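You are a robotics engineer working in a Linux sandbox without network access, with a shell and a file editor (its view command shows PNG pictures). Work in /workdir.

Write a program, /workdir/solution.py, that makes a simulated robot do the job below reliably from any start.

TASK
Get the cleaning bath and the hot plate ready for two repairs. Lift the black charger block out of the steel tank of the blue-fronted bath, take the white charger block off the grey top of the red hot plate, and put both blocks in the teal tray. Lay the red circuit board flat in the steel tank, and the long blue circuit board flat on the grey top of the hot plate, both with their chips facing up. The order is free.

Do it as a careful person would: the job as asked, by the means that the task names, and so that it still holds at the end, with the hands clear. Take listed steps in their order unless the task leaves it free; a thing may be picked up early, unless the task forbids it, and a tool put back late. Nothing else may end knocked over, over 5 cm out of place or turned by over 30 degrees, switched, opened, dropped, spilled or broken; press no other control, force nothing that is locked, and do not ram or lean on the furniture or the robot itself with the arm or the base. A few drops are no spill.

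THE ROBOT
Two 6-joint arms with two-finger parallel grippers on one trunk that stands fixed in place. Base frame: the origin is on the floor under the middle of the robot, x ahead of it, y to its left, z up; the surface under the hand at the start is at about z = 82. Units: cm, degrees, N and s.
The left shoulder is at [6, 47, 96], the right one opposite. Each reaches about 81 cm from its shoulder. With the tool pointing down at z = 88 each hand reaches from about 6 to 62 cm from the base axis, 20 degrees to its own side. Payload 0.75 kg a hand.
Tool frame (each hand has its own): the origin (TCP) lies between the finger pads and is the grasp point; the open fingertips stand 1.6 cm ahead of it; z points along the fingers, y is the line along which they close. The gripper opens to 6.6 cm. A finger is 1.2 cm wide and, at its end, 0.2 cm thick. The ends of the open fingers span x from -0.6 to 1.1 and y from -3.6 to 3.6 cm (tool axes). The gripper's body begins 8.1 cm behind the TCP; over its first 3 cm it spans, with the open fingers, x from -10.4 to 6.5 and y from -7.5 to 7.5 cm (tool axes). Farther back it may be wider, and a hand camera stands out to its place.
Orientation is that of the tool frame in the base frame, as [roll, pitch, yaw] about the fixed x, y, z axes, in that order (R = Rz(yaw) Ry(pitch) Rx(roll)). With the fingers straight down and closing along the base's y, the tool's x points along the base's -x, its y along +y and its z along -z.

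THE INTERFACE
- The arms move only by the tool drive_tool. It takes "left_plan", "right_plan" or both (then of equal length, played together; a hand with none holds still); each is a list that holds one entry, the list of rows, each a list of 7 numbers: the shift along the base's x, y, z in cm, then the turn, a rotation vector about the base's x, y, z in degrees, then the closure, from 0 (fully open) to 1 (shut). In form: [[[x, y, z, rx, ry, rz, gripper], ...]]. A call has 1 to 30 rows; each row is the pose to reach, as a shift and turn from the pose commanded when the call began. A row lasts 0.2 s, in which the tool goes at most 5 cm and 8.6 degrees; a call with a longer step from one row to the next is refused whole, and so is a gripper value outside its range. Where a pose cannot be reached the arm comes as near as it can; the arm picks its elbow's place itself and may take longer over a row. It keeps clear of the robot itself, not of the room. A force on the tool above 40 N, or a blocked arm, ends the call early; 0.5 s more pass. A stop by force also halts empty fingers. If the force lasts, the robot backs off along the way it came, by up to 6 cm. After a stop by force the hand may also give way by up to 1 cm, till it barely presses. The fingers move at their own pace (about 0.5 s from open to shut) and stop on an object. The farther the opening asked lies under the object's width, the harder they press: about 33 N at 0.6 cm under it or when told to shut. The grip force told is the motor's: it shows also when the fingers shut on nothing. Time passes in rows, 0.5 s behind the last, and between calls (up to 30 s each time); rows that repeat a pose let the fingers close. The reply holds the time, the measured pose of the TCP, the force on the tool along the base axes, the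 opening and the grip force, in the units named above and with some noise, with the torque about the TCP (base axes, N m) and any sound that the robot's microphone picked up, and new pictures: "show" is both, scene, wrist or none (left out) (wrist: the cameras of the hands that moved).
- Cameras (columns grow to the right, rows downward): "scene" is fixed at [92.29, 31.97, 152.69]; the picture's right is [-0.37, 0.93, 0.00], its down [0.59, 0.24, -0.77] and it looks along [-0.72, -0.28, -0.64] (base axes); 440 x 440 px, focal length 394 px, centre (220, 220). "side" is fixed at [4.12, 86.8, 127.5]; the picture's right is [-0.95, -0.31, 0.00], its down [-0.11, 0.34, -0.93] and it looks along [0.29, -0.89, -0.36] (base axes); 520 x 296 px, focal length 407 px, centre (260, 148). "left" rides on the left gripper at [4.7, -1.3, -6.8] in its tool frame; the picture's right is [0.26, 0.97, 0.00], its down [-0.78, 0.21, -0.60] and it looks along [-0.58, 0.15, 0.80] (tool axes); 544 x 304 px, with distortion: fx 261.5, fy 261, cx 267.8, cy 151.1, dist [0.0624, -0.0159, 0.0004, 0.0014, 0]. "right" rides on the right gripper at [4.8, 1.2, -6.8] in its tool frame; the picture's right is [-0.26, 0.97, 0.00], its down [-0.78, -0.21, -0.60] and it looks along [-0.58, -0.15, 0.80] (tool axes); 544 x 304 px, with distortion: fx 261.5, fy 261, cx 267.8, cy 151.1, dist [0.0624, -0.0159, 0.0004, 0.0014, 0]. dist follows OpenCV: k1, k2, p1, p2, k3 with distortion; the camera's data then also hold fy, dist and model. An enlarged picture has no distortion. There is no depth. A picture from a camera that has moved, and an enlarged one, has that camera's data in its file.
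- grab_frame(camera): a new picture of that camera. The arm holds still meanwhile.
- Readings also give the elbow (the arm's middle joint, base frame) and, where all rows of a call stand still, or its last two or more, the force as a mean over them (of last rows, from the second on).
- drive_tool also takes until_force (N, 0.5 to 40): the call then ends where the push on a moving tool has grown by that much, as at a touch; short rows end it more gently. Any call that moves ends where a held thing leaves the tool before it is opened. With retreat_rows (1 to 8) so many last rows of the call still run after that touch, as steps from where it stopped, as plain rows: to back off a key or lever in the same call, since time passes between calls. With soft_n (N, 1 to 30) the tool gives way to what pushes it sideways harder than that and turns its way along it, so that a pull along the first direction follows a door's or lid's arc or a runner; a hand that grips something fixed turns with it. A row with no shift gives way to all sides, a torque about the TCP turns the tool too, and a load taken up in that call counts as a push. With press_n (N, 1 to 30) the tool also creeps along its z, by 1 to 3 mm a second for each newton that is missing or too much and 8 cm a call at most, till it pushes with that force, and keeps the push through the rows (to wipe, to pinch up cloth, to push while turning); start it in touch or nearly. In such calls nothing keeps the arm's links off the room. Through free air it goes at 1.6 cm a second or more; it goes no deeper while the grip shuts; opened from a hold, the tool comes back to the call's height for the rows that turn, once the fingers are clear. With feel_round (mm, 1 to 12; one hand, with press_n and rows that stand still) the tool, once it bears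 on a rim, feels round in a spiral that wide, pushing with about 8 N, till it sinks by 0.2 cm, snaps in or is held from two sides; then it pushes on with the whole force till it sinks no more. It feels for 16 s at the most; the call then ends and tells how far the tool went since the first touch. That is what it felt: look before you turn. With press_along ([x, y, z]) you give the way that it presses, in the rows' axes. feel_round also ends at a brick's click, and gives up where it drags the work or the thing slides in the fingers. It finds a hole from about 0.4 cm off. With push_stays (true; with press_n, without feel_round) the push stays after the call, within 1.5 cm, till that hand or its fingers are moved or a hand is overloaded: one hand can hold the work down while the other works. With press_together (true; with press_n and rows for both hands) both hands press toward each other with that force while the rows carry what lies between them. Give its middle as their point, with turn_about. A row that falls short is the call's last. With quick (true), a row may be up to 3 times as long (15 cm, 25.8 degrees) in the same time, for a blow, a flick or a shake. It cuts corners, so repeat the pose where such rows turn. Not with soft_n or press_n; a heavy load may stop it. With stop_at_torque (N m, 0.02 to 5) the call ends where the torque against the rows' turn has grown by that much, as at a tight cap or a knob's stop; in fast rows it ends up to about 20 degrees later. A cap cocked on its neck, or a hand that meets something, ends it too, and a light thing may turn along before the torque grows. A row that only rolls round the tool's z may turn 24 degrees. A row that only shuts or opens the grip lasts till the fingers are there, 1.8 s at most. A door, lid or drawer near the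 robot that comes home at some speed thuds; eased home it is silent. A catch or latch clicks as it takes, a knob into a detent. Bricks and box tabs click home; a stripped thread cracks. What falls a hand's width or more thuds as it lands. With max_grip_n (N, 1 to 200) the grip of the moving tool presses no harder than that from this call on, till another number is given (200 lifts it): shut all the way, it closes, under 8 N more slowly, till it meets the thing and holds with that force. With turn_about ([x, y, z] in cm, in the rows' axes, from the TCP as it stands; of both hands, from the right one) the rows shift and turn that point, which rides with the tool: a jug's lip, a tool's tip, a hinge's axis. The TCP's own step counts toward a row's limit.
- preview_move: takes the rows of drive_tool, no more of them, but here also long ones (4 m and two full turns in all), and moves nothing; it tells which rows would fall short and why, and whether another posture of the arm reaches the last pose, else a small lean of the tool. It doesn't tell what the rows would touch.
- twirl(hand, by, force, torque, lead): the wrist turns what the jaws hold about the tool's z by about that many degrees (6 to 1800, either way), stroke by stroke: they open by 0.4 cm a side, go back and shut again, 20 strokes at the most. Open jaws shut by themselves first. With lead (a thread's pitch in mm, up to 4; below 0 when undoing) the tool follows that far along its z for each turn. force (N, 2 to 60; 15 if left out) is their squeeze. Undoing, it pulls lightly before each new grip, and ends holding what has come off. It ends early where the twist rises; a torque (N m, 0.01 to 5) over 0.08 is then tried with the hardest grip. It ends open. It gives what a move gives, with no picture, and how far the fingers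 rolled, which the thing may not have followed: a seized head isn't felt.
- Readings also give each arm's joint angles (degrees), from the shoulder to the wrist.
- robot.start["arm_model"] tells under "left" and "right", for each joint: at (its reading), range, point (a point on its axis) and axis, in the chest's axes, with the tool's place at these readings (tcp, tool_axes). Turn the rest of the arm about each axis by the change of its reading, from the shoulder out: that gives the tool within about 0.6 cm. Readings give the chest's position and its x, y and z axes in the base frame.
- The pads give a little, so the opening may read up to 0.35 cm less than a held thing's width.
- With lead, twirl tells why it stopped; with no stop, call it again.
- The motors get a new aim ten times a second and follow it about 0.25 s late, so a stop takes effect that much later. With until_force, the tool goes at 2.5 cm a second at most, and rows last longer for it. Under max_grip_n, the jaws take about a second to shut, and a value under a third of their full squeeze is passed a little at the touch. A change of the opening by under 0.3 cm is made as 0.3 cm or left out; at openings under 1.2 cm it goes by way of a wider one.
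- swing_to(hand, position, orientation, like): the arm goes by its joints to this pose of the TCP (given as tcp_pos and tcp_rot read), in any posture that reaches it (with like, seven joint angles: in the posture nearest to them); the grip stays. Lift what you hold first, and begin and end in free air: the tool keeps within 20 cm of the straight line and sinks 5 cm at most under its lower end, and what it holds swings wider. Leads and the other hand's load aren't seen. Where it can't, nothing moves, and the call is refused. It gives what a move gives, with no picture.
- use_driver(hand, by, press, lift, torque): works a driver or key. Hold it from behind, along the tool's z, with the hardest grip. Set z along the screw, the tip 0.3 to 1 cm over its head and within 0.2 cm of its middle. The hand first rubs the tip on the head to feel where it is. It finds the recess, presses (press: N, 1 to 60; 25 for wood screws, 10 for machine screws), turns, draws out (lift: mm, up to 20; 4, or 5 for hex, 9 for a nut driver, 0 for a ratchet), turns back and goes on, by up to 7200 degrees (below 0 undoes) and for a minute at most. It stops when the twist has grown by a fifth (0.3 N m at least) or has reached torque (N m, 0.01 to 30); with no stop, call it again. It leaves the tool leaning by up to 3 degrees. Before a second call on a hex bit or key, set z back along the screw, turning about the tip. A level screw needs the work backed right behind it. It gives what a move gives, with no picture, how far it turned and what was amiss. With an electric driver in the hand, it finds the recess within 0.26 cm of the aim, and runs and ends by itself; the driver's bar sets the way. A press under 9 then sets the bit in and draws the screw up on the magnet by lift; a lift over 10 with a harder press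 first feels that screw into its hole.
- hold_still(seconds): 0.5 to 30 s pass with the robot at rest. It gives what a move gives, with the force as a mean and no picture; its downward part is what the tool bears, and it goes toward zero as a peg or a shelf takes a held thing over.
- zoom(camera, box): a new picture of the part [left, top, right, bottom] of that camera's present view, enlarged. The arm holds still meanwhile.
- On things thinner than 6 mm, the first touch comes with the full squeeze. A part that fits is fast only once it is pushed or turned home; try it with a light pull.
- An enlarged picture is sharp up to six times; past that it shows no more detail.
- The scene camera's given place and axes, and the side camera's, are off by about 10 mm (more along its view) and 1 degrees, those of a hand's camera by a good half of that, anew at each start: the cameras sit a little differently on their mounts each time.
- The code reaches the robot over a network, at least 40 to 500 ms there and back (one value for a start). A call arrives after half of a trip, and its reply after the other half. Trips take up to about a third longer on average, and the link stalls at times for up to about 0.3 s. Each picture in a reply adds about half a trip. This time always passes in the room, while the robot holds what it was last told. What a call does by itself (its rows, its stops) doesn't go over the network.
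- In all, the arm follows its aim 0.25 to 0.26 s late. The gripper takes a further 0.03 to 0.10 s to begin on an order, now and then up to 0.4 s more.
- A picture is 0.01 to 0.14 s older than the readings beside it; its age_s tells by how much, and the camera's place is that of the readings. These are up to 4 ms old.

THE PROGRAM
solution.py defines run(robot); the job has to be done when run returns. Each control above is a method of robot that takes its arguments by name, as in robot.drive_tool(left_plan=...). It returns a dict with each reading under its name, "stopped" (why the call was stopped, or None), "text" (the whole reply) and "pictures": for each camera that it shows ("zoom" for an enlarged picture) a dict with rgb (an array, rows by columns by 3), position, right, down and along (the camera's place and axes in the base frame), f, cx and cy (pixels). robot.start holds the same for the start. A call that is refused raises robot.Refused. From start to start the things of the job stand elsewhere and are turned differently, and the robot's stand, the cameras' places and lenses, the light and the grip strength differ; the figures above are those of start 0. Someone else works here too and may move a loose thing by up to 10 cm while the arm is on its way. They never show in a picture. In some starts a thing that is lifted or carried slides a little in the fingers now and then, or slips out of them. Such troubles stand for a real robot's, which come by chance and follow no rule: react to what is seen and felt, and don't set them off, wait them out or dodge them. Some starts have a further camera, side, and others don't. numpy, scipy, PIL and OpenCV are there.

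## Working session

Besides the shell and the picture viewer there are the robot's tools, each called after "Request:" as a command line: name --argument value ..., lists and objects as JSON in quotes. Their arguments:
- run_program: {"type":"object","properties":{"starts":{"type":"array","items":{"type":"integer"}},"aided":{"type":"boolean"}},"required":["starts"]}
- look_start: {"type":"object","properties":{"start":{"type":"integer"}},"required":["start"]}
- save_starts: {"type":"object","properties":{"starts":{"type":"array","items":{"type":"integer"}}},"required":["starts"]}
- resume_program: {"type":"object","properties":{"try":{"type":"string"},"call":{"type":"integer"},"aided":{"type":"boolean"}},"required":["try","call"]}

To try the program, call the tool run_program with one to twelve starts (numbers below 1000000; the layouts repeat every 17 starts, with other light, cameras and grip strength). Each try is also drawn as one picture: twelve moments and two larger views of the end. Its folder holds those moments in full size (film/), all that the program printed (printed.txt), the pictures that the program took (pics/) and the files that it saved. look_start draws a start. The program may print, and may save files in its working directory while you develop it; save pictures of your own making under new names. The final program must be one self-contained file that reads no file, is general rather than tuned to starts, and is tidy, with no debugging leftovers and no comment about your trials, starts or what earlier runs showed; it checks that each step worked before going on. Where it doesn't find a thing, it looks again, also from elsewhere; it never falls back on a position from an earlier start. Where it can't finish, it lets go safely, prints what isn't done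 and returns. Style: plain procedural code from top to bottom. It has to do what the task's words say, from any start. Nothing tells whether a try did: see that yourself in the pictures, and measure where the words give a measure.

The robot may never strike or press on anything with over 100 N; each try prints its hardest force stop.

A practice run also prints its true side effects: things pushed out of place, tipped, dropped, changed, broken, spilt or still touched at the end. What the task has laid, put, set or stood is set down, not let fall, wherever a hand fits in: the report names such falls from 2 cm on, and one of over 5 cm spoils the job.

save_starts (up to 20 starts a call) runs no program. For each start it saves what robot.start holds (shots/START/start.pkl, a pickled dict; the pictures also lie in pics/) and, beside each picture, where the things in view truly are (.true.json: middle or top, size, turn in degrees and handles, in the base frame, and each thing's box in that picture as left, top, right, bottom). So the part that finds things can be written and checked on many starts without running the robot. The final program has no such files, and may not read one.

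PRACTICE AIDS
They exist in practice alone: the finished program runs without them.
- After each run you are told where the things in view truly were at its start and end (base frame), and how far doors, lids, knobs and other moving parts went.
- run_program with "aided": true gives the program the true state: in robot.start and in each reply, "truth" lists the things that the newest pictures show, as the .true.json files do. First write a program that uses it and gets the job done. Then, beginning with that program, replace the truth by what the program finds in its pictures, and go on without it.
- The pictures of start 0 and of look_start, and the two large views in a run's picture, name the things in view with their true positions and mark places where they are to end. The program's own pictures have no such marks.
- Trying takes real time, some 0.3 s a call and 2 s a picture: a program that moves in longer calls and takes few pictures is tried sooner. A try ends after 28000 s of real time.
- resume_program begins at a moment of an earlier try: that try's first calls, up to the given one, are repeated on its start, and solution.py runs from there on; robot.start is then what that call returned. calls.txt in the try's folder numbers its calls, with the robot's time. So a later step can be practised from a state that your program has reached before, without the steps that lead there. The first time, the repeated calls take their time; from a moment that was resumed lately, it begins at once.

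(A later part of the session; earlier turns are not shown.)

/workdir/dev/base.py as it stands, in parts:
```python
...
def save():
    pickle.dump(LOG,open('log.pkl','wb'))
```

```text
truly, at the end (base frame, cm): wall charger middle [42.3, 16.0, 83.8], turned -152.0 degrees; job tray middle [42.8, 10.3, 83.4], turned -3.0 degrees; wall charger middle [42.5, 5.2, 83.8], turned 174.0 degrees; logic board middle [36.0, 33.7, 91.4], turned 91.0 degrees; ultrasonic bath tank top [36.7, 33.1, 91.2], turned -90.0 degrees; logic board middle [37.6, -28.3, 91.4], turned 79.0 degrees; preheater plate top [39.0, -29.0, 91.2], turned -90.0 degrees; preheater power switch middle [29.6, -35.5, 86.0], turned to -12.0 degrees (shut -12.0, open 12.0); ultrasonic bath middle [36.7, 33.1, 89.3], turned -90.0 degrees; preheater heat dial middle [29.0, -29.3, 85.6], turned to 0.0 degrees (shut 0.0, open 240.0); preheater middle [39.0, -29.0, 86.6], turned -90.0 degrees; ultrasonic bath cord middle [43.8, 43.0, 83.1]; ultrasonic bath plug middle [43.1, 52.0, 84.1], turned -87.0 degrees; preheater cord middle [51.1, -33.8, 83.7]; screwdriver middle [50.7, -37.2, 82.6], turned 0.0 degrees; preheater plug middle [56.1, -39.0, 84.3], turned -90.0 degrees
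truly, parts that move: preheater heat dial turns from 0 (shut) to 240 (open) degrees: 0 at the start, 0 to 0 on the way, 0 at the end; ultrasonic bath time dial turns from 0 (shut) to 240 (open) degrees: 120 at the start, 120 to 120 on the way, 120 at the end; ultrasonic bath start button slides from 0 (shut) to 3 (open) mm: -0 at the start, -0 to -0 on the way, -0 at the end; ultrasonic bath stop button slides from 0 (shut) to 3 (open) mm: -0 at the start, -0 to -0 on the way, -0 at the end; preheater power switch turns from -12 (shut) to 12 (open) degrees: -12 at the start, -12 to -12 on the way, -12 at the end; board holder screw knob turns from 0 (shut) to 630 (open) degrees: 0 at the start, 0 to 0 on the way, 0 at the end; board holder jaw slides from 0 (shut) to 14 (open) mm: 0 at the start, 0 to 0 on the way, 0 at the end
black charger to the tray: done
white charger to the tray: done
red board to the bath: done
blue board to the hot plate: done

start 404: the program ran to its end; ended at 409 s after 263 calls; force stops 0; side effects: none; picture: runs/019_start404/film.png
truly, at the start (base frame, cm): wall charger middle [36.6, 33.1, 92.5], turned -92.0 degrees; job tray middle [41.0, 5.0, 83.2], turned 0.0 degrees; wall charger middle [35.1, -24.8, 92.5], turned 114.0 degrees; logic board middle [27.3, 11.6, 82.2], turned 71.0 degrees; ultrasonic bath tank top [36.7, 33.1, 91.2], turned -90.0 degrees; logic board middle [38.8, -13.1, 82.2], turned 47.0 degrees; preheater plate top [39.0, -29.0, 91.2], turned -90.0 degrees; preheater middle [39.0, -29.0, 86.6], turned -90.0 degrees; ultrasonic bath stop button middle [27.8, 25.4, 87.0], slid to -0.0 (shut 0.0, open 0.3); ultrasonic bath start button middle [27.8, 29.0, 87.0], slid to -0.0 (shut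 0.0, open 0.3); ultrasonic bath middle [36.7, 33.1, 89.3], turned -90.0 degrees; tweezers middle [52.0, -18.0, 82.4], turned -80.0 degrees; mended lead right plug middle [53.0, -7.6, 82.6], turned -88.0 degrees; ultrasonic bath time dial middle [27.0, 34.0, 86.5], turned to 120.0 degrees (shut 0.0, open 240.0); preheater power switch middle [29.6, -35.5, 86.0], turned to -12.0 degrees (shut -12.0, open 12.0); mended lead right half middle [52.9, -1.3, 82.4]
truly, at the end (base frame, cm): wall charger middle [40.8, 9.6, 83.7], turned -130.0 degrees; job tray middle [41.5, 5.0, 83.2], turned 0.0 degrees; wall charger middle [41.5, 1.0, 83.7], turned 140.0 degrees; logic board middle [35.5, 32.8, 91.4], turned 91.0 degrees; ultrasonic bath tank top [36.7, 33.1, 91.2], turned -90.0 degrees; logic board middle [39.6, -29.4, 91.4], turned 30.0 degrees; preheater plate top [39.0, -29.0, 91.2], turned -90.0 degrees; ultrasonic bath middle [36.7, 33.1, 89.3], turned -90.0 degrees; preheater power switch middle [29.6, -35.5, 86.0], turned to -12.0 degrees (shut -12.0, open 12.0); preheater heat dial middle [29.0, -29.3, 85.6], turned to 0.0 degrees (shut 0.0, open 240.0); preheater middle [39.0, -29.0, 86.6], turned -90.0 degrees; ultrasonic bath cord middle [43.8, 43.1, 83.1]; ultrasonic bath plug middle [43.2, 52.0, 84.1], turned -88.0 degrees; preheater cord middle [51.1, -33.8, 83.7]; screwdriver middle [50.7, -37.2, 82.6], turned 0.0 degrees; preheater plug middle [56.1, -39.0, 84.3], turned -90.0 degrees
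truly, parts that move: ultrasonic bath stop button slides from 0 (shut) to 3 (open) mm: -0 at the start, -0 to -0 on the way, -0 at the end; ultrasonic bath start button slides from 0 (shut) to 3 (open) mm: -0 at the start, -0 to -0 on the way, -0 at the end; ultrasonic bath time dial turns from 0 (shut) to 240 (open) degrees: 120 at the start, 120 to 120 on the way, 120 at the end; preheater power switch turns from -12 (shut) to 12 (open) degrees: -12 at the start, -12 to -12 on the way, -12 at the end; preheater heat dial turns from 0 (shut) to 240 (open) degrees: 0 at the start, 0 to 0 on the way, 0 at the end; board holder screw knob turns from 0 (shut) to 630 (open) degrees: 0 at the start, 0 to 0 on the way, 0 at the end; board holder jaw slides from 0 (shut) to 14 (open) mm: 0 at the start, 0 to 0 on the way, 0 at the end
black charger to the tray: done
white charger to the tray: done
red board to the bath: done
blue board to the hot plate: done

start 405: the program ran to its end; ended at 517 s after 249 calls; force stops 0; side effects: none; picture: runs/019_start405/film.png
truly, at the start (base frame, cm): wall charger middle [41.6, 33.1, 92.5], turned -92.0 degrees; job tray middle [46.0, 5.0, 83.2], turned 0.0 degrees; wall charger middle [45.8, -32.5, 92.5], turned 24.0 degrees; logic board middle [34.1, 6.8, 82.2], turned -156.0 degrees; ultrasonic bath tank top [41.7, 33.0, 91.2], turned -90.0 degrees; logic board middle [43.0, -11.4, 82.2], turned 53.0 degrees; preheater plate top [44.0, -29.0, 91.2], turned -90.0 degrees; ultrasonic bath stop button middle [32.8, 25.4, 87.0], slid to -0.0 (shut 0.0, open 0.3); ultrasonic bath start button middle [32.8, 29.0, 87.0], slid to -0.0 (shut 0.0, open 0.3); preheater heat dial middle [33.9, -29.3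, 85.6], turned to 0.0 degrees (shut 0.0, open 240.0); ultrasonic bath time dial middle [32.0, 34.0, 86.5], turned to 120.0 degrees (shut 0.0, open 240.0); preheater middle [44.0, -29.0, 86.6], turned -90.0 degrees; ultrasonic bath middle [41.8, 33.0, 89.3], turned -90.0 degrees; preheater power switch middle [34.6, -35.5, 86.0], turned to -12.0 degrees (shut -12.0, open 12.0); mended lead right plug middle [58.0, -7.6, 82.6], turned -88.0 degrees; tweezers middle [57.0, -18.0, 82.4], turned -80.0 degrees
truly, at the end (base frame, cm): wall charger middle [45.3, 10.1, 83.7], turned -139.0 degrees; job tray middle [46.1, 5.2, 83.2], turned 0.0 degrees; wall charger middle [45.8, 0.2, 83.7], turned 0.0 degrees; logic board middle [40.7, 33.2, 91.4], turned -90.0 degrees; ultrasonic bath tank top [41.7, 33.1, 91.2], turned -90.0 degrees; logic board middle [44.6, -29.9, 91.4], turned 29.0 degrees; preheater plate top [44.0, -29.0, 91.2], turned -90.0 degrees; ultrasonic bath time dial middle [32.0, 34.0, 86.5], turned to 120.0 degrees (shut 0.0, open 240.0); ultrasonic bath start button middle [32.8, 29.0, 87.0], slid to -0.0 (shut 0.0, open 0.3); ultrasonic bath stop button middle [32.8, 25.4, 87.0], slid to -0.0 (shut 0.0, open 0.3); preheater power switch middle [34.6, -35.5, 86.0], turned to -12.0 degrees (shut -12.0, open 12.0); ultrasonic bath middle [41.8, 33.1, 89.3], turned -90.0 degrees; preheater heat dial middle [33.9, -29.3, 85.6], turned to 0.0 degrees (shut 0.0, open 240.0); preheater middle [44.0, -29.0, 86.6], turned -90.0 degrees; ultrasonic bath cord middle [48.8, 43.0, 83.0]; ultrasonic bath plug middle [47.9, 52.1, 84.1], turned -86.0 degrees
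truly, parts that move: ultrasonic bath stop button slides from 0 (shut) to 3 (open) mm: -0 at the start, -0 to -0 on the way, -0 at the end; ultrasonic bath start button slides from 0 (shut) to 3 (open) mm: -0 at the start, -0 to -0 on the way, -0 at the end; preheater heat dial turns from 0 (shut) to 240 (open) degrees: 0 at the start, 0 to 0 on the way, 0 at the end; ultrasonic bath time dial turns from 0 (shut) to 240 (open) degrees: 120 at the start, 120 to 120 on the way, 120 at the end; preheater power switch turns from -12 (shut) to 12 (open) degrees: -12 at the start, -12 to -12 on the way, -12 at the end; board holder screw knob turns from 0 (shut) to 630 (open) degrees: 0 at the start, 0 to 0 on the way, 0 at the end
black charger to the tray: done
white charger to the tray: done
red board to the bath: done
blue board to the hot plate: done

start 406: the program ran to its end; ended at 628 s after 333 calls; force stops 1, the hardest at 40 N; side effects: none; picture: runs/019_start406/film.png
truly, at the start (base frame, cm): wall charger middle [36.6, 28.1, 92.5], turned -92.0 degrees; job tray middle [41.0, 0.0, 83.2], turned 0.0 degrees; wall charger middle [33.8, -31.0, 92.5], turned -65.0 degrees; logic board middle [26.9, 10.3, 82.2], turned -123.0 degrees; ultrasonic bath tank top [36.7, 28.0, 91.2], turned -90.0 degrees; logic board middle [35.1, -21.6, 82.2], turned 88.0 degrees; preheater plate top [39.0, -34.0, 91.2], turned -90.0 degrees; ultrasonic bath stop button middle [27.8, 20.4, 87.0], slid to -0.0 (shut 0.0, open 0.3); ultrasonic bath start button middle [27.8, 24.0, 87.0], slid to -0.0 (shut 0.0, open 0.3); ultrasonic bath middle [36.8, 28.0, 89.3], turned -90.0 degrees; ultrasonic bath time dial middle [27.0, 29.0, 86.5], turned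 to 120.0 degrees (shut 0.0, open 240.0); preheater heat dial middle [28.9, -34.3, 85.6], turned to 0.0 degrees (shut 0.0, open 240.0); preheater middle [39.0, -34.0, 86.6], turned -90.0 degrees; mended lead left half middle [52.1, 7.3, 82.4]; mended lead left plug middle [52.0, 13.6, 82.6], turned -88.0 degrees; preheater power switch middle [29.6, -40.5, 86.0], turned to -12.0 degrees (shut -12.0, open 12.0)
truly, at the end (base frame, cm): wall charger middle [40.2, 5.1, 83.7], turned -149.0 degrees; job tray middle [41.0, 0.0, 83.2], turned 0.0 degrees; wall charger middle [40.8, -4.5, 83.7], turned -40.0 degrees; logic board middle [35.9, 27.4, 91.4], turned -90.0 degrees; ultrasonic bath tank top [36.7, 28.1, 91.2], turned -90.0 degrees; logic board middle [38.4, -33.8, 91.4], turned 59.0 degrees; preheater plate top [39.0, -34.0, 91.2], turned -90.0 degrees; preheater heat dial middle [28.9, -34.3, 85.6], turned to 0.0 degrees (shut 0.0, open 240.0); preheater power switch middle [29.6, -40.5, 86.0], turned to -12.0 degrees (shut -12.0, open 12.0); ultrasonic bath time dial middle [27.0, 29.0, 86.5], turned to 120.0 degrees (shut 0.0, open 240.0); ultrasonic bath start button middle [27.8, 24.0, 87.0], slid to -0.0 (shut 0.0, open 0.3); ultrasonic bath middle [36.8, 28.1, 89.3], turned -90.0 degrees; preheater middle [39.0, -34.0, 86.6], turned -90.0 degrees; ultrasonic bath stop button middle [27.8, 20.4, 87.0], slid to -0.0 (shut 0.0, open 0.3); ultrasonic bath plug middle [43.1, 47.0, 84.1], turned -87.0 degrees; ultrasonic bath cord middle [43.8, 38.0, 83.1]
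truly, parts that move: ultrasonic bath stop button slides from 0 (shut) to 3 (open) mm: -0 at the start, -0 to -0 on the way, -0 at the end; ultrasonic bath start button slides from 0 (shut) to 3 (open) mm: -0 at the start, -0 to -0 on the way, -0 at the end; ultrasonic bath time dial turns from 0 (shut) to 240 (open) degrees: 120 at the start, 120 to 120 on the way, 120 at the end; preheater heat dial turns from 0 (shut) to 240 (open) degrees: 0 at the start, 0 to 0 on the way, 0 at the end; preheater power switch turns from -12 (shut) to 12 (open) degrees: -12 at the start, -12 to -12 on the way, -12 at the end
red board: the left hand fell short of its aim (stopped in row 7 (left hand): the held thing left the tool; the commanded pose is now the measured one)
black charger to the tray: done
white charger to the tray: done
red board to the bath: done
blue board to the hot plate: done

start 407: the program ran to its end; ended at 428 s after 246 calls; force stops 0; side effects: none; picture: runs/019_start407/film.png
truly, at the start (base frame, cm): wall charger middle [41.6, 33.1, 92.5], turned -92.0 degrees; job tray middle [46.0, 5.0, 83.2], turned 0.0 degrees; wall charger middle [47.7, -32.0, 92.5], turned 108.0 degrees; logic board middle [31.1, 13.4, 82.2], turned -11.0 degrees; ultrasonic bath tank top [41.7, 33.1, 91.2], turned -90.0 degrees; logic board middle [35.7, -13.5, 82.2], turned -20.0 degrees; preheater plate top [44.0, -29.0, 91.2], turned -90.0 degrees; ultrasonic bath stop button middle [32.8, 25.4, 87.0], slid to -0.0 (shut 0.0, open 0.3); ultrasonic bath start button middle [32.8, 29.0, 87.0], slid to -0.0 (shut 0.0, open 0.3); preheater heat dial middle [34.0, -29.3, 85.6], turned to 0.0 degrees (shut 0.0, open 240.0); ultrasonic bath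 time dial middle [32.0, 34.0, 86.5], turned to 120.0 degrees (shut 0.0, open 240.0); preheater middle [44.0, -29.0, 86.6], turned -90.0 degrees; ultrasonic bath middle [41.7, 33.1, 89.3], turned -90.0 degrees; preheater power switch middle [34.6, -35.5, 86.0], turned to -12.0 degrees (shut -12.0, open 12.0); mended lead left half middle [57.1, 12.3, 82.4]; sleeved splice middle [57.5, 5.5, 82.6], turned -88.0 degrees
truly, at the end (base frame, cm): wall charger middle [45.7, 10.0, 83.7], turned -129.0 degrees; job tray middle [46.2, 4.6, 83.2], turned 0.0 degrees; wall charger middle [46.3, 1.1, 83.7], turned 141.0 degrees; logic board middle [42.2, 33.4, 91.4], turned 93.0 degrees; ultrasonic bath tank top [41.7, 33.1, 91.2], turned -90.0 degrees; logic board middle [43.7, -29.3, 91.4], turned -50.0 degrees; preheater plate top [44.0, -29.0, 91.2], turned -90.0 degrees; ultrasonic bath time dial middle [32.0, 34.0, 86.5], turned to 120.0 degrees (shut 0.0, open 240.0); preheater power switch middle [34.6, -35.5, 86.0], turned to -12.0 degrees (shut -12.0, open 12.0); preheater heat dial middle [34.0, -29.3, 85.6], turned to 0.0 degrees (shut 0.0, open 240.0); ultrasonic bath middle [41.7, 33.1, 89.3], turned -90.0 degrees; preheater middle [44.0, -29.0, 86.6], turned -90.0 degrees; ultrasonic bath cord middle [48.8, 43.0, 83.1]; ultrasonic bath plug middle [48.0, 52.1, 84.1], turned -87.0 degrees; preheater cord middle [56.1, -33.8, 83.7]; screwdriver middle [55.7, -37.2, 82.6], turned 0.0 degrees
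truly, parts that move: ultrasonic bath stop button slides from 0 (shut) to 3 (open) mm: -0 at the start, -0 to -0 on the way, -0 at the end; ultrasonic bath start button slides from 0 (shut) to 3 (open) mm: -0 at the start, -0 to -0 on the way, -0 at the end; preheater heat dial turns from 0 (shut) to 240 (open) degrees: 0 at the start, 0 to 0 on the way, 0 at the end; ultrasonic bath time dial turns from 0 (shut) to 240 (open) degrees: 120 at the start, 120 to 120 on the way, 120 at the end; preheater power switch turns from -12 (shut) to 12 (open) degrees: -12 at the start, -12 to -12 on the way, -12 at the end; board holder screw knob turns from 0 (shut) to 630 (open) degrees: 0 at the start, 0 to 0 on the way, 0 at the end; board holder jaw slides from 0 (shut) to 14 (open) mm: 0 at the start, 0 to 0 on the way, 0 at the end
black charger to the tray: done
white charger to the tray: done
red board to the bath: done
blue board to the hot plate: done

start 408: the program ran to its end; ended at 548 s after 357 calls; force stops 0; side effects: none; picture: runs/019_start408/film.png
truly, at the start (base frame, cm): wall charger middle [36.6, 38.1, 92.5], turned -92.0 degrees; job tray middle [42.0, 10.5, 83.4], turned 1.0 degrees; wall charger middle [42.3, -25.5, 92.5], turned -34.0 degrees; logic board middle [31.4, 6.2, 82.2], turned 177.0 degrees; ultrasonic bath tank top [36.7, 38.0, 91.2], turned -90.0 degrees; logic board middle [30.5, -7.5, 82.2], turned 76.0 degrees; preheater plate top [39.0, -24.0, 91.2], turned -90.0 degrees; preheater middle [39.0, -24.0, 86.6], turned -90.0 degrees; preheater heat dial middle [28.9, -24.3, 85.6], turned to 0.0 degrees (shut 0.0, open 240.0); ultrasonic bath stop button middle [27.8, 30.4, 87.0], slid to -0.0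 (shut 0.0, open 0.3); ultrasonic bath start button middle [27.8, 34.0, 87.0], slid to -0.0 (shut 0.0, open 0.3); preheater power switch middle [29.6, -30.5, 86.0], turned to -12.0 degrees (shut -12.0, open 12.0); tweezers middle [52.0, -13.0, 82.4], turned -80.0 degrees; mended lead right plug middle [53.0, -2.6, 82.6], turned -88.0 degrees; ultrasonic bath middle [36.8, 38.0, 89.3], turned -90.0 degrees; pry tool middle [56.0, -13.9, 82.3], turned -94.0 degrees
truly, at the end (base frame, cm): wall charger middle [40.1, 20.1, 83.7], turned -139.0 degrees; job tray middle [41.9, 14.9, 83.2], turned 0.0 degrees; wall charger middle [41.3, 9.8, 83.7], turned -1.0 degrees; logic board middle [36.2, 38.5, 91.4], turned -88.0 degrees; ultrasonic bath tank top [36.7, 38.1, 91.2], turned -90.0 degrees; logic board middle [39.5, -22.8, 91.4], turned 150.0 degrees; preheater plate top [39.0, -24.0, 91.2], turned -90.0 degrees; ultrasonic bath start button middle [27.8, 34.0, 87.0], slid to -0.0 (shut 0.0, open 0.3); ultrasonic bath time dial middle [27.0, 39.0, 86.5], turned to 120.0 degrees (shut 0.0, open 240.0); ultrasonic bath stop button middle [27.8, 30.4, 87.0], slid to -0.0 (shut 0.0, open 0.3); ultrasonic bath middle [36.8, 38.1, 89.3], turned -90.0 degrees; preheater power switch middle [29.6, -30.5, 86.0], turned to -12.0 degrees (shut -12.0, open 12.0); preheater heat dial middle [28.9, -24.3, 85.6], turned to 0.0 degrees (shut 0.0, open 240.0); preheater middle [39.0, -24.0, 86.6], turned -90.0 degrees; ultrasonic bath cord middle [43.8, 48.0, 83.0]; ultrasonic bath plug middle [42.9, 57.1, 84.1], turned -86.0 degrees
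truly, parts that move: preheater heat dial turns from 0 (shut) to 240 (open) degrees: 0 at the start, 0 to 0 on the way, 0 at the end; ultrasonic bath stop button slides from 0 (shut) to 3 (open) mm: -0 at the start, -0 to -0 on the way, -0 at the end; ultrasonic bath start button slides from 0 (shut) to 3 (open) mm: -0 at the start, -0 to -0 on the way, -0 at the end; preheater power switch turns from -12 (shut) to 12 (open) degrees: -12 at the start, -12 to -12 on the way, -12 at the end; ultrasonic bath time dial turns from 0 (shut) to 240 (open) degrees: 120 at the start, 120 to 120 on the way, 120 at the end
blue board: the fingers missed the blue board
red board: the fingers missed the red board
black charger to the tray: done
white charger to the tray: done
red board to the bath: done
blue board to the hot plate: done

start 409: the program ran to its end; ended at 418 s after 252 calls; force stops 0; side effects: none; picture: runs/019_start409/film.png
truly, at the start (base frame, cm): wall charger middle [41.6, 33.1, 92.5], turned -92.0 degrees; job tray middle [46.0, 5.0, 83.2], turned 0.0 degrees; wall charger middle [38.5, -31.2, 92.5], turned -146.0 degrees; logic board middle [32.4, 6.8, 82.2], turned 145.0 degrees; ultrasonic bath tank top [41.7, 33.1, 91.2], turned -90.0 degrees; logic board middle [32.0, -12.8, 82.2], turned 161.0 degrees; preheater plate top [44.0, -29.0, 91.2], turned -90.0 degrees; ultrasonic bath stop button middle [32.8, 25.4, 87.0], slid to -0.0 (shut 0.0, open 0.3); ultrasonic bath start button middle [32.8, 29.0, 87.0], slid to -0.0 (shut 0.0, open 0.3); preheater heat dial middle [34.0, -29.3, 85.6], turned to 0.0 degrees (shut 0.0, open 240.0); preheater middle [44.0, -29.0, 86.6], turned -90.0 degrees; ultrasonic bath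 middle [41.7, 33.1, 89.3], turned -90.0 degrees; ultrasonic bath time dial middle [32.0, 34.0, 86.5], turned to 120.0 degrees (shut 0.0, open 240.0); preheater power switch middle [34.6, -35.5, 86.0], turned to -12.0 degrees (shut -12.0, open 12.0); mended lead left half middle [57.1, 12.3, 82.4]; tweezers middle [57.0, -18.0, 82.4], turned -80.0 degrees
truly, at the end (base frame, cm): wall charger middle [45.3, 10.1, 83.7], turned -127.0 degrees; job tray middle [46.2, 5.3, 83.2], turned 1.0 degrees; wall charger middle [46.5, 1.4, 83.7], turned -178.0 degrees; logic board middle [42.2, 33.1, 91.4], turned -88.0 degrees; ultrasonic bath tank top [41.7, 33.1, 91.2], turned -90.0 degrees; logic board middle [43.7, -30.0, 91.4], turned 130.0 degrees; preheater plate top [44.0, -29.0, 91.2], turned -90.0 degrees; ultrasonic bath time dial middle [32.0, 34.0, 86.5], turned to 120.0 degrees (shut 0.0, open 240.0); preheater power switch middle [34.6, -35.5, 86.0], turned to -12.0 degrees (shut -12.0, open 12.0); preheater heat dial middle [34.0, -29.3, 85.6], turned to 0.0 degrees (shut 0.0, open 240.0); ultrasonic bath middle [41.7, 33.1, 89.3], turned -90.0 degrees; preheater middle [44.0, -29.0, 86.6], turned -90.0 degrees; ultrasonic bath cord middle [48.8, 43.0, 83.1]; ultrasonic bath plug middle [48.1, 52.0, 84.1], turned -88.0 degrees; preheater cord middle [56.1, -33.8, 83.7]; screwdriver middle [55.7, -37.2, 82.6], turned 0.0 degrees
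truly, parts that move: ultrasonic bath stop button slides from 0 (shut) to 3 (open) mm: -0 at the start, -0 to -0 on the way, -0 at the end; ultrasonic bath start button slides from 0 (shut) to 3 (open) mm: -0 at the start, -0 to -0 on the way, -0 at the end; preheater heat dial turns from 0 (shut) to 240 (open) degrees: 0 at the start, 0 to 0 on the way, 0 at the end; ultrasonic bath time dial turns from 0 (shut) to 240 (open) degrees: 120 at the start, 120 to 120 on the way, 120 at the end; preheater power switch turns from -12 (shut) to 12 (open) degrees: -12 at the start, -12 to -12 on the way, -12 at the end; board holder screw knob turns from 0 (shut) to 630 (open) degrees: 0 at the start, 0 to 0 on the way, 0 at the end; board holder jaw slides from 0 (shut) to 14 (open) mm: 0 at the start, 0 to 0 on the way, 0 at the end
black charger to the tray: done
white charger to the tray: done
red board to the bath: done
blue board to the hot plate: done

start 410: the program ran to its end; ended at 450 s after 253 calls; force stops 0; side effects: none; picture: runs/019_start410/film.png
truly, at the start (base frame, cm): wall charger middle [36.6, 33.1, 92.5], turned -92.0 degrees; job tray middle [41.0, 5.0, 83.2], turned 0.0 degrees; wall charger middle [38.5, -31.1, 92.5], turned -33.0 degrees; logic board middle [28.0, 7.5, 82.2], turned 18.0 degrees; ultrasonic bath tank top [36.7, 33.0, 91.2], turned -90.0 degrees; logic board middle [27.2, -8.3, 82.2], turned -26.0 degrees; preheater plate top [39.0, -29.0, 91.2], turned -90.0 degrees; ultrasonic bath stop button middle [27.8, 25.4, 87.0], slid to -0.0 (shut 0.0, open 0.3); ultrasonic bath start button middle [27.8, 29.0, 87.0], slid to -0.0 (shut 0.0, open 0.3); ultrasonic bath middle [36.8, 33.0, 89.3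], turned -90.0 degrees; ultrasonic bath time dial middle [27.0, 34.0, 86.5], turned to 120.0 degrees (shut 0.0, open 240.0); mended lead left half middle [52.1, 12.3, 82.4]; mended lead left plug middle [52.0, 18.6, 82.6], turned -88.0 degrees; sleeved splice middle [52.5, 5.5, 82.6], turned -88.0 degrees; preheater heat dial middle [28.9, -29.3, 85.6], turned to 0.0 degrees (shut 0.0, open 240.0); preheater middle [39.0, -29.0, 86.6], turned -90.0 degrees
truly, at the end (base frame, cm): wall charger middle [40.9, 10.2, 83.7], turned -139.0 degrees; job tray middle [41.6, 5.2, 83.2], turned 0.0 degrees; wall charger middle [41.0, 0.8, 83.7], turned -1.0 degrees; logic board middle [35.5, 33.6, 91.4], turned 91.0 degrees; ultrasonic bath tank top [36.7, 33.1, 91.2], turned -90.0 degrees; logic board middle [38.6, -29.9, 91.4], turned -60.0 degrees; preheater plate top [39.0, -29.0, 91.2], turned -90.0 degrees; preheater power switch middle [29.6, -35.5, 86.0], turned to -12.0 degrees (shut -12.0, open 12.0); ultrasonic bath middle [36.8, 33.1, 89.3], turned -90.0 degrees; preheater heat dial middle [28.9, -29.3, 85.6], turned to 0.0 degrees (shut 0.0, open 240.0); preheater middle [39.0, -29.0, 86.6], turned -90.0 degrees; ultrasonic bath cord middle [43.8, 43.0, 83.2]; ultrasonic bath plug middle [43.2, 52.0, 84.1], turned -88.0 degrees; preheater cord middle [51.1, -33.8, 83.7]; screwdriver middle [50.7, -37.2, 82.6], turned 0.0 degrees; preheater plug middle [56.0, -39.0, 84.3], turned -90.0 degrees
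truly, parts that move: ultrasonic bath stop button slides from 0 (shut) to 3 (open) mm: -0 at the start, -0 to -0 on the way, -0 at the end; ultrasonic bath start button slides from 0 (shut) to 3 (open) mm: -0 at the start, -0 to -0 on the way, -0 at the end; ultrasonic bath time dial turns from 0 (shut) to 240 (open) degrees: 120 at the start, 120 to 120 on the way, 120 at the end; preheater heat dial turns from 0 (shut) to 240 (open) degrees: 0 at the start, 0 to 0 on the way, 0 at the end; preheater power switch turns from -12 (shut) to 12 (open) degrees: -12 at the start, -12 to -12 on the way, -12 at the end; board holder screw knob turns from 0 (shut) to 630 (open) degrees: 0 at the start, 0 to 0 on the way, 0 at the end; board holder jaw slides from 0 (shut) to 14 (open) mm: 0 at the start, 0 to 0 on the way, 0 at the end
black charger to the tray: done
white charger to the tray: done
red board to the bath: done
blue board to the hot plate: done

start 411: the program ran to its end; ended at 485 s after 251 calls; force stops 1, the hardest at 40 N; side effects: none; picture: runs/019_start411/film.png
truly, at the start (base frame, cm): wall charger middle [36.6, 33.1, 92.5], turned -92.0 degrees; job tray middle [41.0, 5.0, 83.2], turned 0.0 degrees; wall charger middle [43.4, -26.4, 92.5], turned -16.0 degrees; logic board middle [26.7, 4.4, 82.2], turned -179.0 degrees; ultrasonic bath tank top [36.7, 33.1, 91.2], turned -90.0 degrees; logic board middle [33.1, -9.9, 82.2], turned -93.0 degrees; preheater plate top [39.0, -29.0, 91.2], turned -90.0 degrees; ultrasonic bath stop button middle [27.8, 25.4, 87.0], slid to -0.0 (shut 0.0, open 0.3); ultrasonic bath start button middle [27.8, 29.0, 87.0], slid to -0.0 (shut 0.0, open 0.3); ultrasonic bath middle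 [36.7, 33.1, 89.3], turned -90.0 degrees; preheater middle [39.0, -29.0, 86.6], turned -90.0 degrees; preheater heat dial middle [29.0, -29.3, 85.6], turned to 0.0 degrees (shut 0.0, open 240.0); ultrasonic bath time dial middle [27.0, 34.0, 86.5], turned to 120.0 degrees (shut 0.0, open 240.0); tweezers middle [52.0, -18.0, 82.4], turned -80.0 degrees; preheater power switch middle [29.6, -35.5, 86.0], turned to -12.0 degrees (shut -12.0, open 12.0); mended lead right plug middle [53.0, -7.6, 82.6], turned -88.0 degrees
truly, at the end (base frame, cm): wall charger middle [40.5, 10.6, 83.7], turned -127.0 degrees; job tray middle [41.4, 5.9, 83.2], turned 0.0 degrees; wall charger middle [40.7, 1.8, 83.7], turned -42.0 degrees; logic board middle [35.9, 33.1, 91.4], turned -89.0 degrees; ultrasonic bath tank top [36.7, 33.1, 91.2], turned -90.0 degrees; logic board middle [38.8, -28.6, 91.4], turned -111.0 degrees; preheater plate top [39.0, -29.0, 91.2], turned -90.0 degrees; ultrasonic bath middle [36.7, 33.1, 89.3], turned -90.0 degrees; preheater power switch middle [29.6, -35.5, 86.0], turned to -12.0 degrees (shut -12.0, open 12.0); preheater heat dial middle [29.0, -29.3, 85.6], turned to 0.0 degrees (shut 0.0, open 240.0); preheater middle [39.0, -29.0, 86.6], turned -90.0 degrees; ultrasonic bath cord middle [43.8, 43.0, 83.1]; ultrasonic bath plug middle [43.1, 52.0, 84.1], turned -87.0 degrees; preheater cord middle [51.1, -33.8, 83.7]; screwdriver middle [50.7, -37.2, 82.6], turned 0.0 degrees; preheater plug middle [56.1, -39.0, 84.3], turned -90.0 degrees
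truly, parts that move: ultrasonic bath stop button slides from 0 (shut) to 3 (open) mm: -0 at the start, -0 to -0 on the way, -0 at the end; ultrasonic bath start button slides from 0 (shut) to 3 (open) mm: -0 at the start, -0 to -0 on the way, -0 at the end; preheater heat dial turns from 0 (shut) to 240 (open) degrees: 0 at the start, 0 to 0 on the way, 0 at the end; ultrasonic bath time dial turns from 0 (shut) to 240 (open) degrees: 120 at the start, 120 to 120 on the way, 120 at the end; preheater power switch turns from -12 (shut) to 12 (open) degrees: -12 at the start, -12 to -12 on the way, -12 at the end; board holder screw knob turns from 0 (shut) to 630 (open) degrees: 0 at the start, 0 to 0 on the way, 0 at the end; board holder jaw slides from 0 (shut) to 14 (open) mm: 0 at the start, 0 to 0 on the way, 0 at the end
black charger to the tray: done
white charger to the tray: done
red board to the bath: done
blue board to the hot plate: done
```

View /workdir/runs/019_start408/film.png

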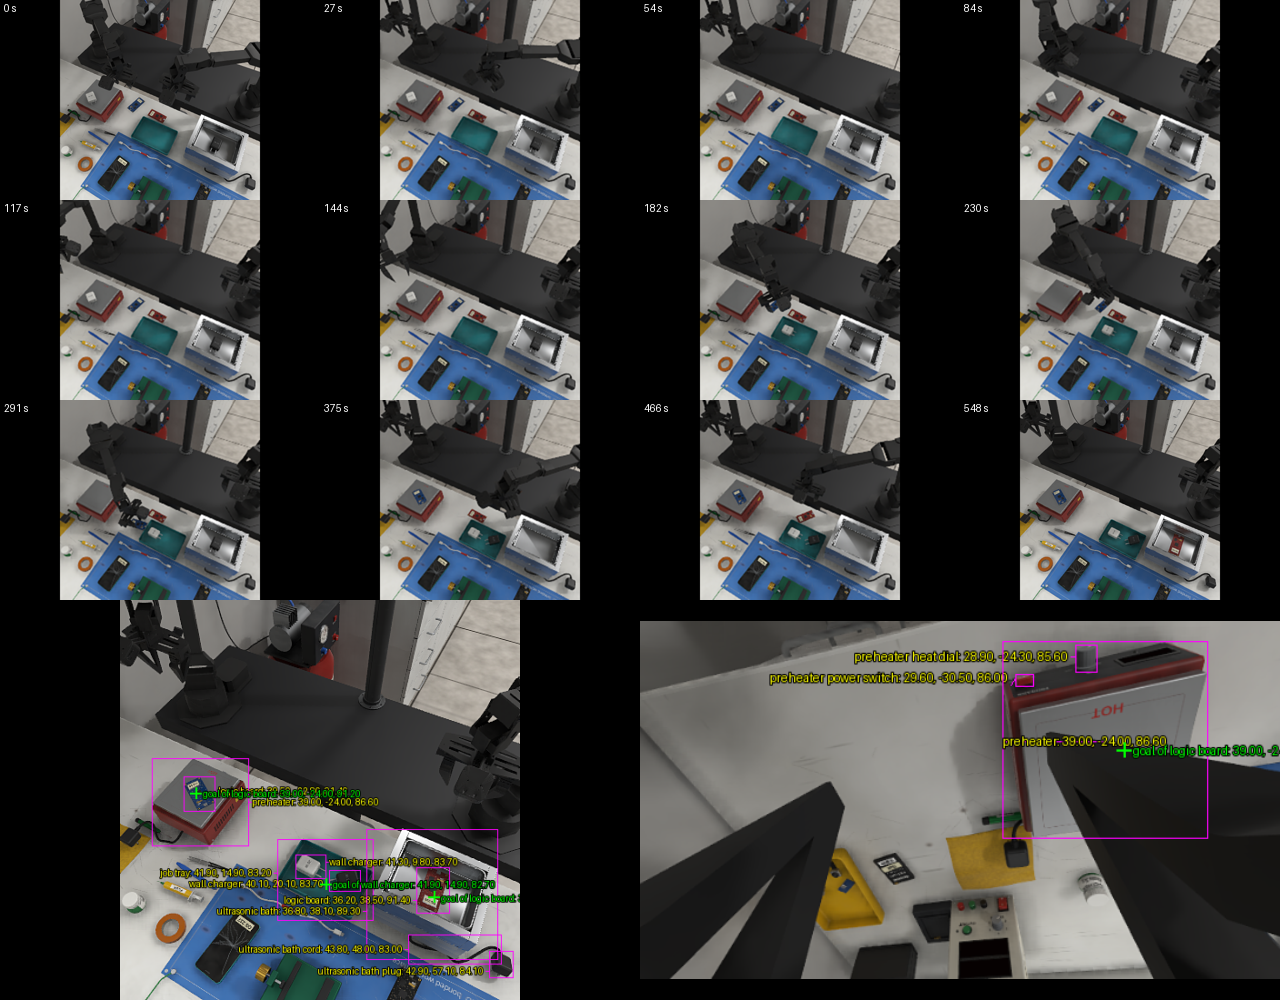

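```bash
cd /workdir; ls runs/019_start408 runs/019_start408/film; cat dev/calls.py; head -c 1500 runs/019_start408/calls.txt; cat dev/dbg.py; cat dev/ev.sh; cat dev/lg.sh
```

```text
runs/019_start408:
calls.txt
film
film.png
pics
printed.txt
solution.py

runs/019_start408/film:
00_0s.png
01_27s.png
02_54s.png
03_84s.png
04_117s.png
05_144s.png
06_182s.png
07_230s.png
08_291s.png
09_375s.png
10_466s.png
11_548s.png
import pickle,sys,numpy as np
sys.path.insert(0,'/workdir')
d=pickle.load(open(sys.argv[1]+'/views.pkl','rb'))
for c,r,kw in d['log']:
    if int(sys.argv[2])<=c<=int(sys.argv[3]):
        n='left' if 'left_plan' in kw else 'right'
        print(c,r['clock'],r[n+'_tcp_pos'],r[n+'_tcp_rot'],r[n+'_force'],r[n+'_finger_gap'],r[n+'_finger_force'],r['stopped'])
        if len(sys.argv)>4: print(np.round(kw[n+'_plan'][0],1))
1 3.4 s drive_tool
2 4.3 s drive_tool
3 7.1 s drive_tool
4 8.2 s drive_tool
5 8.3 s grab_frame
6 10.1 s drive_tool
7 11.2 s drive_tool
8 11.3 s grab_frame
9 13.1 s drive_tool
10 14.2 s drive_tool
11 14.3 s grab_frame
12 16.4 s drive_tool
13 17.6 s drive_tool
14 17.6 s grab_frame
15 21.0 s drive_tool
16 22.2 s drive_tool
17 22.2 s grab_frame
18 27.3 s drive_tool
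19 28.4 s drive_tool
20 28.5 s grab_frame
21 31.3 s drive_tool
22 32.4 s drive_tool
23 32.5 s grab_frame
24 36.9 s drive_tool
25 38.0 s drive_tool
26 38.1 s grab_frame
27 40.9 s drive_tool
28 42.1 s drive_tool
29 42.1 s grab_frame
30 48.0 s drive_tool
31 49.1 s drive_tool
32 49.2 s grab_frame
33 53.8 s drive_tool
34 55.0 s drive_tool
35 55.0 s grab_frame
36 61.3 s drive_tool
37 62.5 s drive_tool
38 62.5 s grab_frame
39 66.9 s drive_tool
40 67.8 s drive_tool
41 69.4 s drive_tool
42 70.5 s drive_tool
43 70.6 s grab_frame
44 72.4 s drive_tool
45 73.5 s drive_tool
46 73.5 s grab_frame
47 75.3 s drive_tool
48 76.5 s drive_tool
49 76.5 s grab_frame
50 78.7 s drive_tool
51 79.9 s drive_tool
52 79.9 s grab_frame
53 83.3 s drive_tool
54 84.4 s drive_tool
55 84.5 s grab_frame
56 89.3 s drive_tool
57 90.5 s drive_tool
58 90.5 s grab_frame
59 93.3 s drive_tool
60 94.4 s drive_tool
61 94.5 s grab_frame
62 98.9 s drive_tool
63 100.0 s drive_tool
64 100.1 s grab_frame
65 102.9 s drive_tool
66 104.0 s drive_tool
67 104.1 s grab_frame
68 107.7 s drive_tool
69 108.8 s drive_tool
70 108.8 s grab_frame
71 111.9 s drive_tool
72 113.1 s dri

# ================================================================ DEBUG
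import pickle, traceback, time
np.set_printoptions(precision=2, suppress=True, linewidth=200)
D = SimpleNamespace(views=[], finds=[], truth=None, clock=0, calls=0, log=[])
class Spy:
    def __init__(s, r):
        s.r, s.start, s.Refused = r, r.start, r.Refused; D.truth = r.start.get('truth'); D.truth0 = D.truth
    def __getattr__(s, n):
        def f(**kw):
            r = getattr(s.r, n)(**kw); D.calls += 1
            if r.get('truth'): D.truth = r['truth']
            D.clock = r.get('clock', D.clock)
            if n == 'drive_tool':
                D.log.append((D.calls, {k: v for k, v in r.items() if k not in ('pictures', 'truth')}, kw))
                if r['stopped'] or 'short' in r['text'] or 'sound' in r['text'].lower() or 'heard' in r['text'].lower():
                    say('!! TEXT', [l for l in r['text'].split('\n') if not l.startswith(('left_', 'right_', 'chest', 'clock', 'stops so')) and 'joints allow' not in l]); D.summary.append('!' + (r['stopped'] or ('-' * 30 + ('short' if 'short' in r['text'] else 'heard')))[30:60])
            return r
        return f
def say(*a): print(f'[{D.calls:3d} {D.clock:5.0f}]', *a)
def ps(p): return 'None' if p is None else f'({p[0][0]:.1f},{p[0][1]:.1f},{p[0][2]:.1f}|{heading(p[1]):.0f})'
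def wrapf(name, after=None, before=None):
    f = globals()[name]
    def g(*a, **k):
        if before: before(*a)
        t = time.process_time(); r = f(*a, **k); D.dt = time.process_time() - t
        if after: after(r, *a)
        return r
    globals()[name] = g
wrapf('slide', lambda *a: D.summary.append('slid'))
def _look(v, hand):
    v.index, v.hand, v.truth, v.call, v.load = len(D.views), hand.name, D.truth, D.calls, hand.load and hand.load.name; D.views.append(v)
def _find(r, views, things, thing, centre, reach, yaws=None):
    D.finds.append(dict(views=[(v.index, v.pose) for v in views], thing=thing.name, centre=centre, reach=reach, r=r, poses={k: t.pose for k, t in vars(things).items()}))
    say(f'  find {thing.name} v{[v.index for v in views]} r{reach} {r.score:.2f}/{r.share:.2f}', ps(r.pose), f'rise {r.rise:.1f} {D.dt:.1f}s')
def _steer(r, hand, pose, *a):
    n = hand.name; say('    steer', ps(pose), 'err', difference(hand_pose(hand), pose), 'F', hand.reply[n + '_force'])
wrapf('look', _look); wrapf('find', _find); wrapf('steer', _steer)
wrapf('set_opening', lambda r, h, o: say('    opening', round(o, 1), 'gap', gap(h), h.reply[h.name + '_finger_force'], ps(hand_pose(h))))
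wrapf('travel', lambda r, h, t, e: say('    travel', h.name, ps(e), '->', ps(h.wish), 'err', difference(hand_pose(h), h.wish), 'gap', gap(h)))
wrapf('find_mount', lambda r, h, v: say('mount', r, difference(h.mount, h.given_mount)))
wrapf('fit_flaws', lambda r, h, s: say('  flaws', len(s), round(r, 1), h.flaws))
wrapf('best_grip', lambda r, *a: say(f'grip {r[0]:.1f}', r[1] and (r[1][0], heading(r[1][1]).round(), np.degrees(np.arcsin((spin(-heading(r[1][1])) @ r[1][1])[0, 2])).round()), r[2], f'{D.dt:.1f}s'))
wrapf('best_slide', lambda r, *a: say(f'slide {r[0]:.1f}', ps(r[1]), r[2], f'{D.dt:.1f}s'))
wrapf('confirm', lambda r, h, ts, t: r or (say('NOT CONFIRMED', t.name), D.summary.append('moved? ' + t.name)))
wrapf('touch_down', lambda r, h, d, p: say('    touched at', ps(hand_pose(h)), 'F', h.reply[h.name + '_force']), lambda h, d, p: say('    touch from', ps(hand_pose(h)), 'err', difference(hand_pose(h), h.wish), 'F', h.reply[h.name + '_force']))
wrapf('carry', lambda r, h, ts, p: say('    carried', round(r, 2)))
wrapf('squeeze', lambda r, h, o: say('    squeezed', gap(h), h.reply[h.name + '_finger_force'], ps(hand_pose(h)), 'F', h.reply[h.name + '_force']))
wrapf('let_go', lambda r, h, t: say('let go'))
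wrapf('put', None, lambda h, ts, t: say('put', t.name, 'grip', h.grip[0], 'cost', round(best_place(h, ts, t, h.grip)[0], 1)))
wrapf('deliver', lambda r, h, ts, t, g: (say('DELIVERED' if r else 'FAILED', t.name, ps(t.pose)), D.summary.append(f"{t.name}:{'ok' if r else 'FAILED'}")))
D.summary = []
wrapf('changed_spots', lambda r, *a: (say('CHANGED', np.round(r, 0).tolist()), D.summary.append('diff')))
wrapf('best_prop', lambda r, h, ts, t: say('prop', ps(r), r and ps(joined(r, h.grip)), 'from', ps(h.wish)))
def _deep(r, h, ts, t):
    if 'PEEK' in globals(): look(h); say('DEEP', ps(hand_pose(h)), [(x['centre'], x['tilt']) for x in D.truth if x['name'] == 'logic board' and x['tilt'] > 3])
wrapf('take_deeper', _deep)
_run = run
def run(robot):
    try: _run(Spy(robot))
    except Exception: print(traceback.format_exc()); D.summary.append('CRASH')
    for v in D.views: v.rgb = v.rgb.astype('u1'); v.clear = v.clear.astype('u1')
    pickle.dump(dict(views=D.views, finds=D.finds, truth=D.truth0, log=D.log), open('views.pkl', 'wb'))
    print(' ' * 2400, D.summary, D.calls, 'calls', len(D.views), 'pictures')
# usage: ev.sh RUN START [FROMPATTERN] [N]
grep -v "^ *$" /workdir/runs/$1_start$2/printed.txt | awk -v p="${3:-.}" '$0~p{f=1} f' | grep -E "DROP|TRUTH|!!|^[a-z].*:|slide |DELIV|FAILED|NOT CONF|carried|squeezed|^\[.*\] put" | sed -E 's/\[[0-9]+\.[0-9], [0-9]+\.[0-9], [0-9]+\.[0-9]\]\)/)/g; s/ +/ /g' | cut -c1-${5:-190} | head -${4:-60}
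# usage: lg.sh RUN START FROMPATTERN N
grep -v "^ *$" /workdir/runs/$1_start$2/printed.txt | cut -c1-${5:-170} | awk -v p="$3" '$0~p{f=1} f' | head -${4:-60}
```

```bash
cd /workdir/runs/019_start408; ls pics | wc -l; ls pics | grep png | tr '\n' ' '; echo; awk '$2>180 && $2<330' calls.txt | grep -c .; awk '$2>180 && $2<330' calls.txt | grep grab | tr '\n' ';'; python3 -c "
from PIL import Image
ims=[Image.open('film/'+n) for n in ['06_182s.png','07_230s.png','08_291s.png','09_375s.png']]
print(ims[0].size)
w,h=ims[0].size
ims=[i.crop((int(w*.15),int(h*.35),int(w*.85),int(h*.85))).resize((616,440),Image.LANCZOS) for i in ims]
o=Image.new('RGB',(1232,880))
for k,i in enumerate(ims): o.paste(i,((k%2)*616,(k//2)*440))
o.save('/tmp/a.png')"
```

```text
154
000_left.png 000_right.png 000_scene.png 000_side.png 006_left.png 009_left.png 013_left.png 016_left.png 020_left.png 024_left.png 028_left.png 032_left.png 035_left.png 039_left.png 043_left.png 047_left.png 053_right.png 057_right.png 060_right.png 064_right.png 068_right.png 072_right.png 075_right.png 079_right.png 082_right.png 086_right.png 089_right.png 093_right.png 097_right.png 099_scene.png 102_right.png 106_right.png 110_right.png 112_right.png 135_right.png 139_right.png 142_right.png 145_right.png 150_right.png 152_right.png 165_right.png 168_right.png 171_right.png 174_right.png 197_right.png 200_right.png 203_right.png 207_right.png 209_right.png 237_right.png 239_scene.png 242_left.png 245_left.png 248_left.png 251_left.png 278_left.png 281_left.png 284_left.png 287_left.png 290_left.png 293_left.png 306_left.png 310_left.png 313_left.png 315_left.png 336_left.png 339_left.png 343_left.png 346_left.png 348_left.png 377_left.png 382_right.png 385_right.png 388_right.png 392_left.png 395_left.png 398_left.png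 
100
115 182.9 s grab_frame;118 187.1 s grab_frame;121 190.9 s grab_frame;125 199.1 s grab_frame;127 201.4 s grab_frame;138 218.3 s grab_frame;141 222.2 s grab_frame;144 227.8 s grab_frame;146 230.0 s grab_frame;167 264.0 s grab_frame;170 267.6 s grab_frame;173 272.2 s grab_frame;176 278.2 s grab_frame;178 280.4 s grab_frame;204 316.2 s grab_frame;206 319.1 s grab_frame;209 322.9 s grab_frame;212 327.1 s grab_frame;(640, 400)
```

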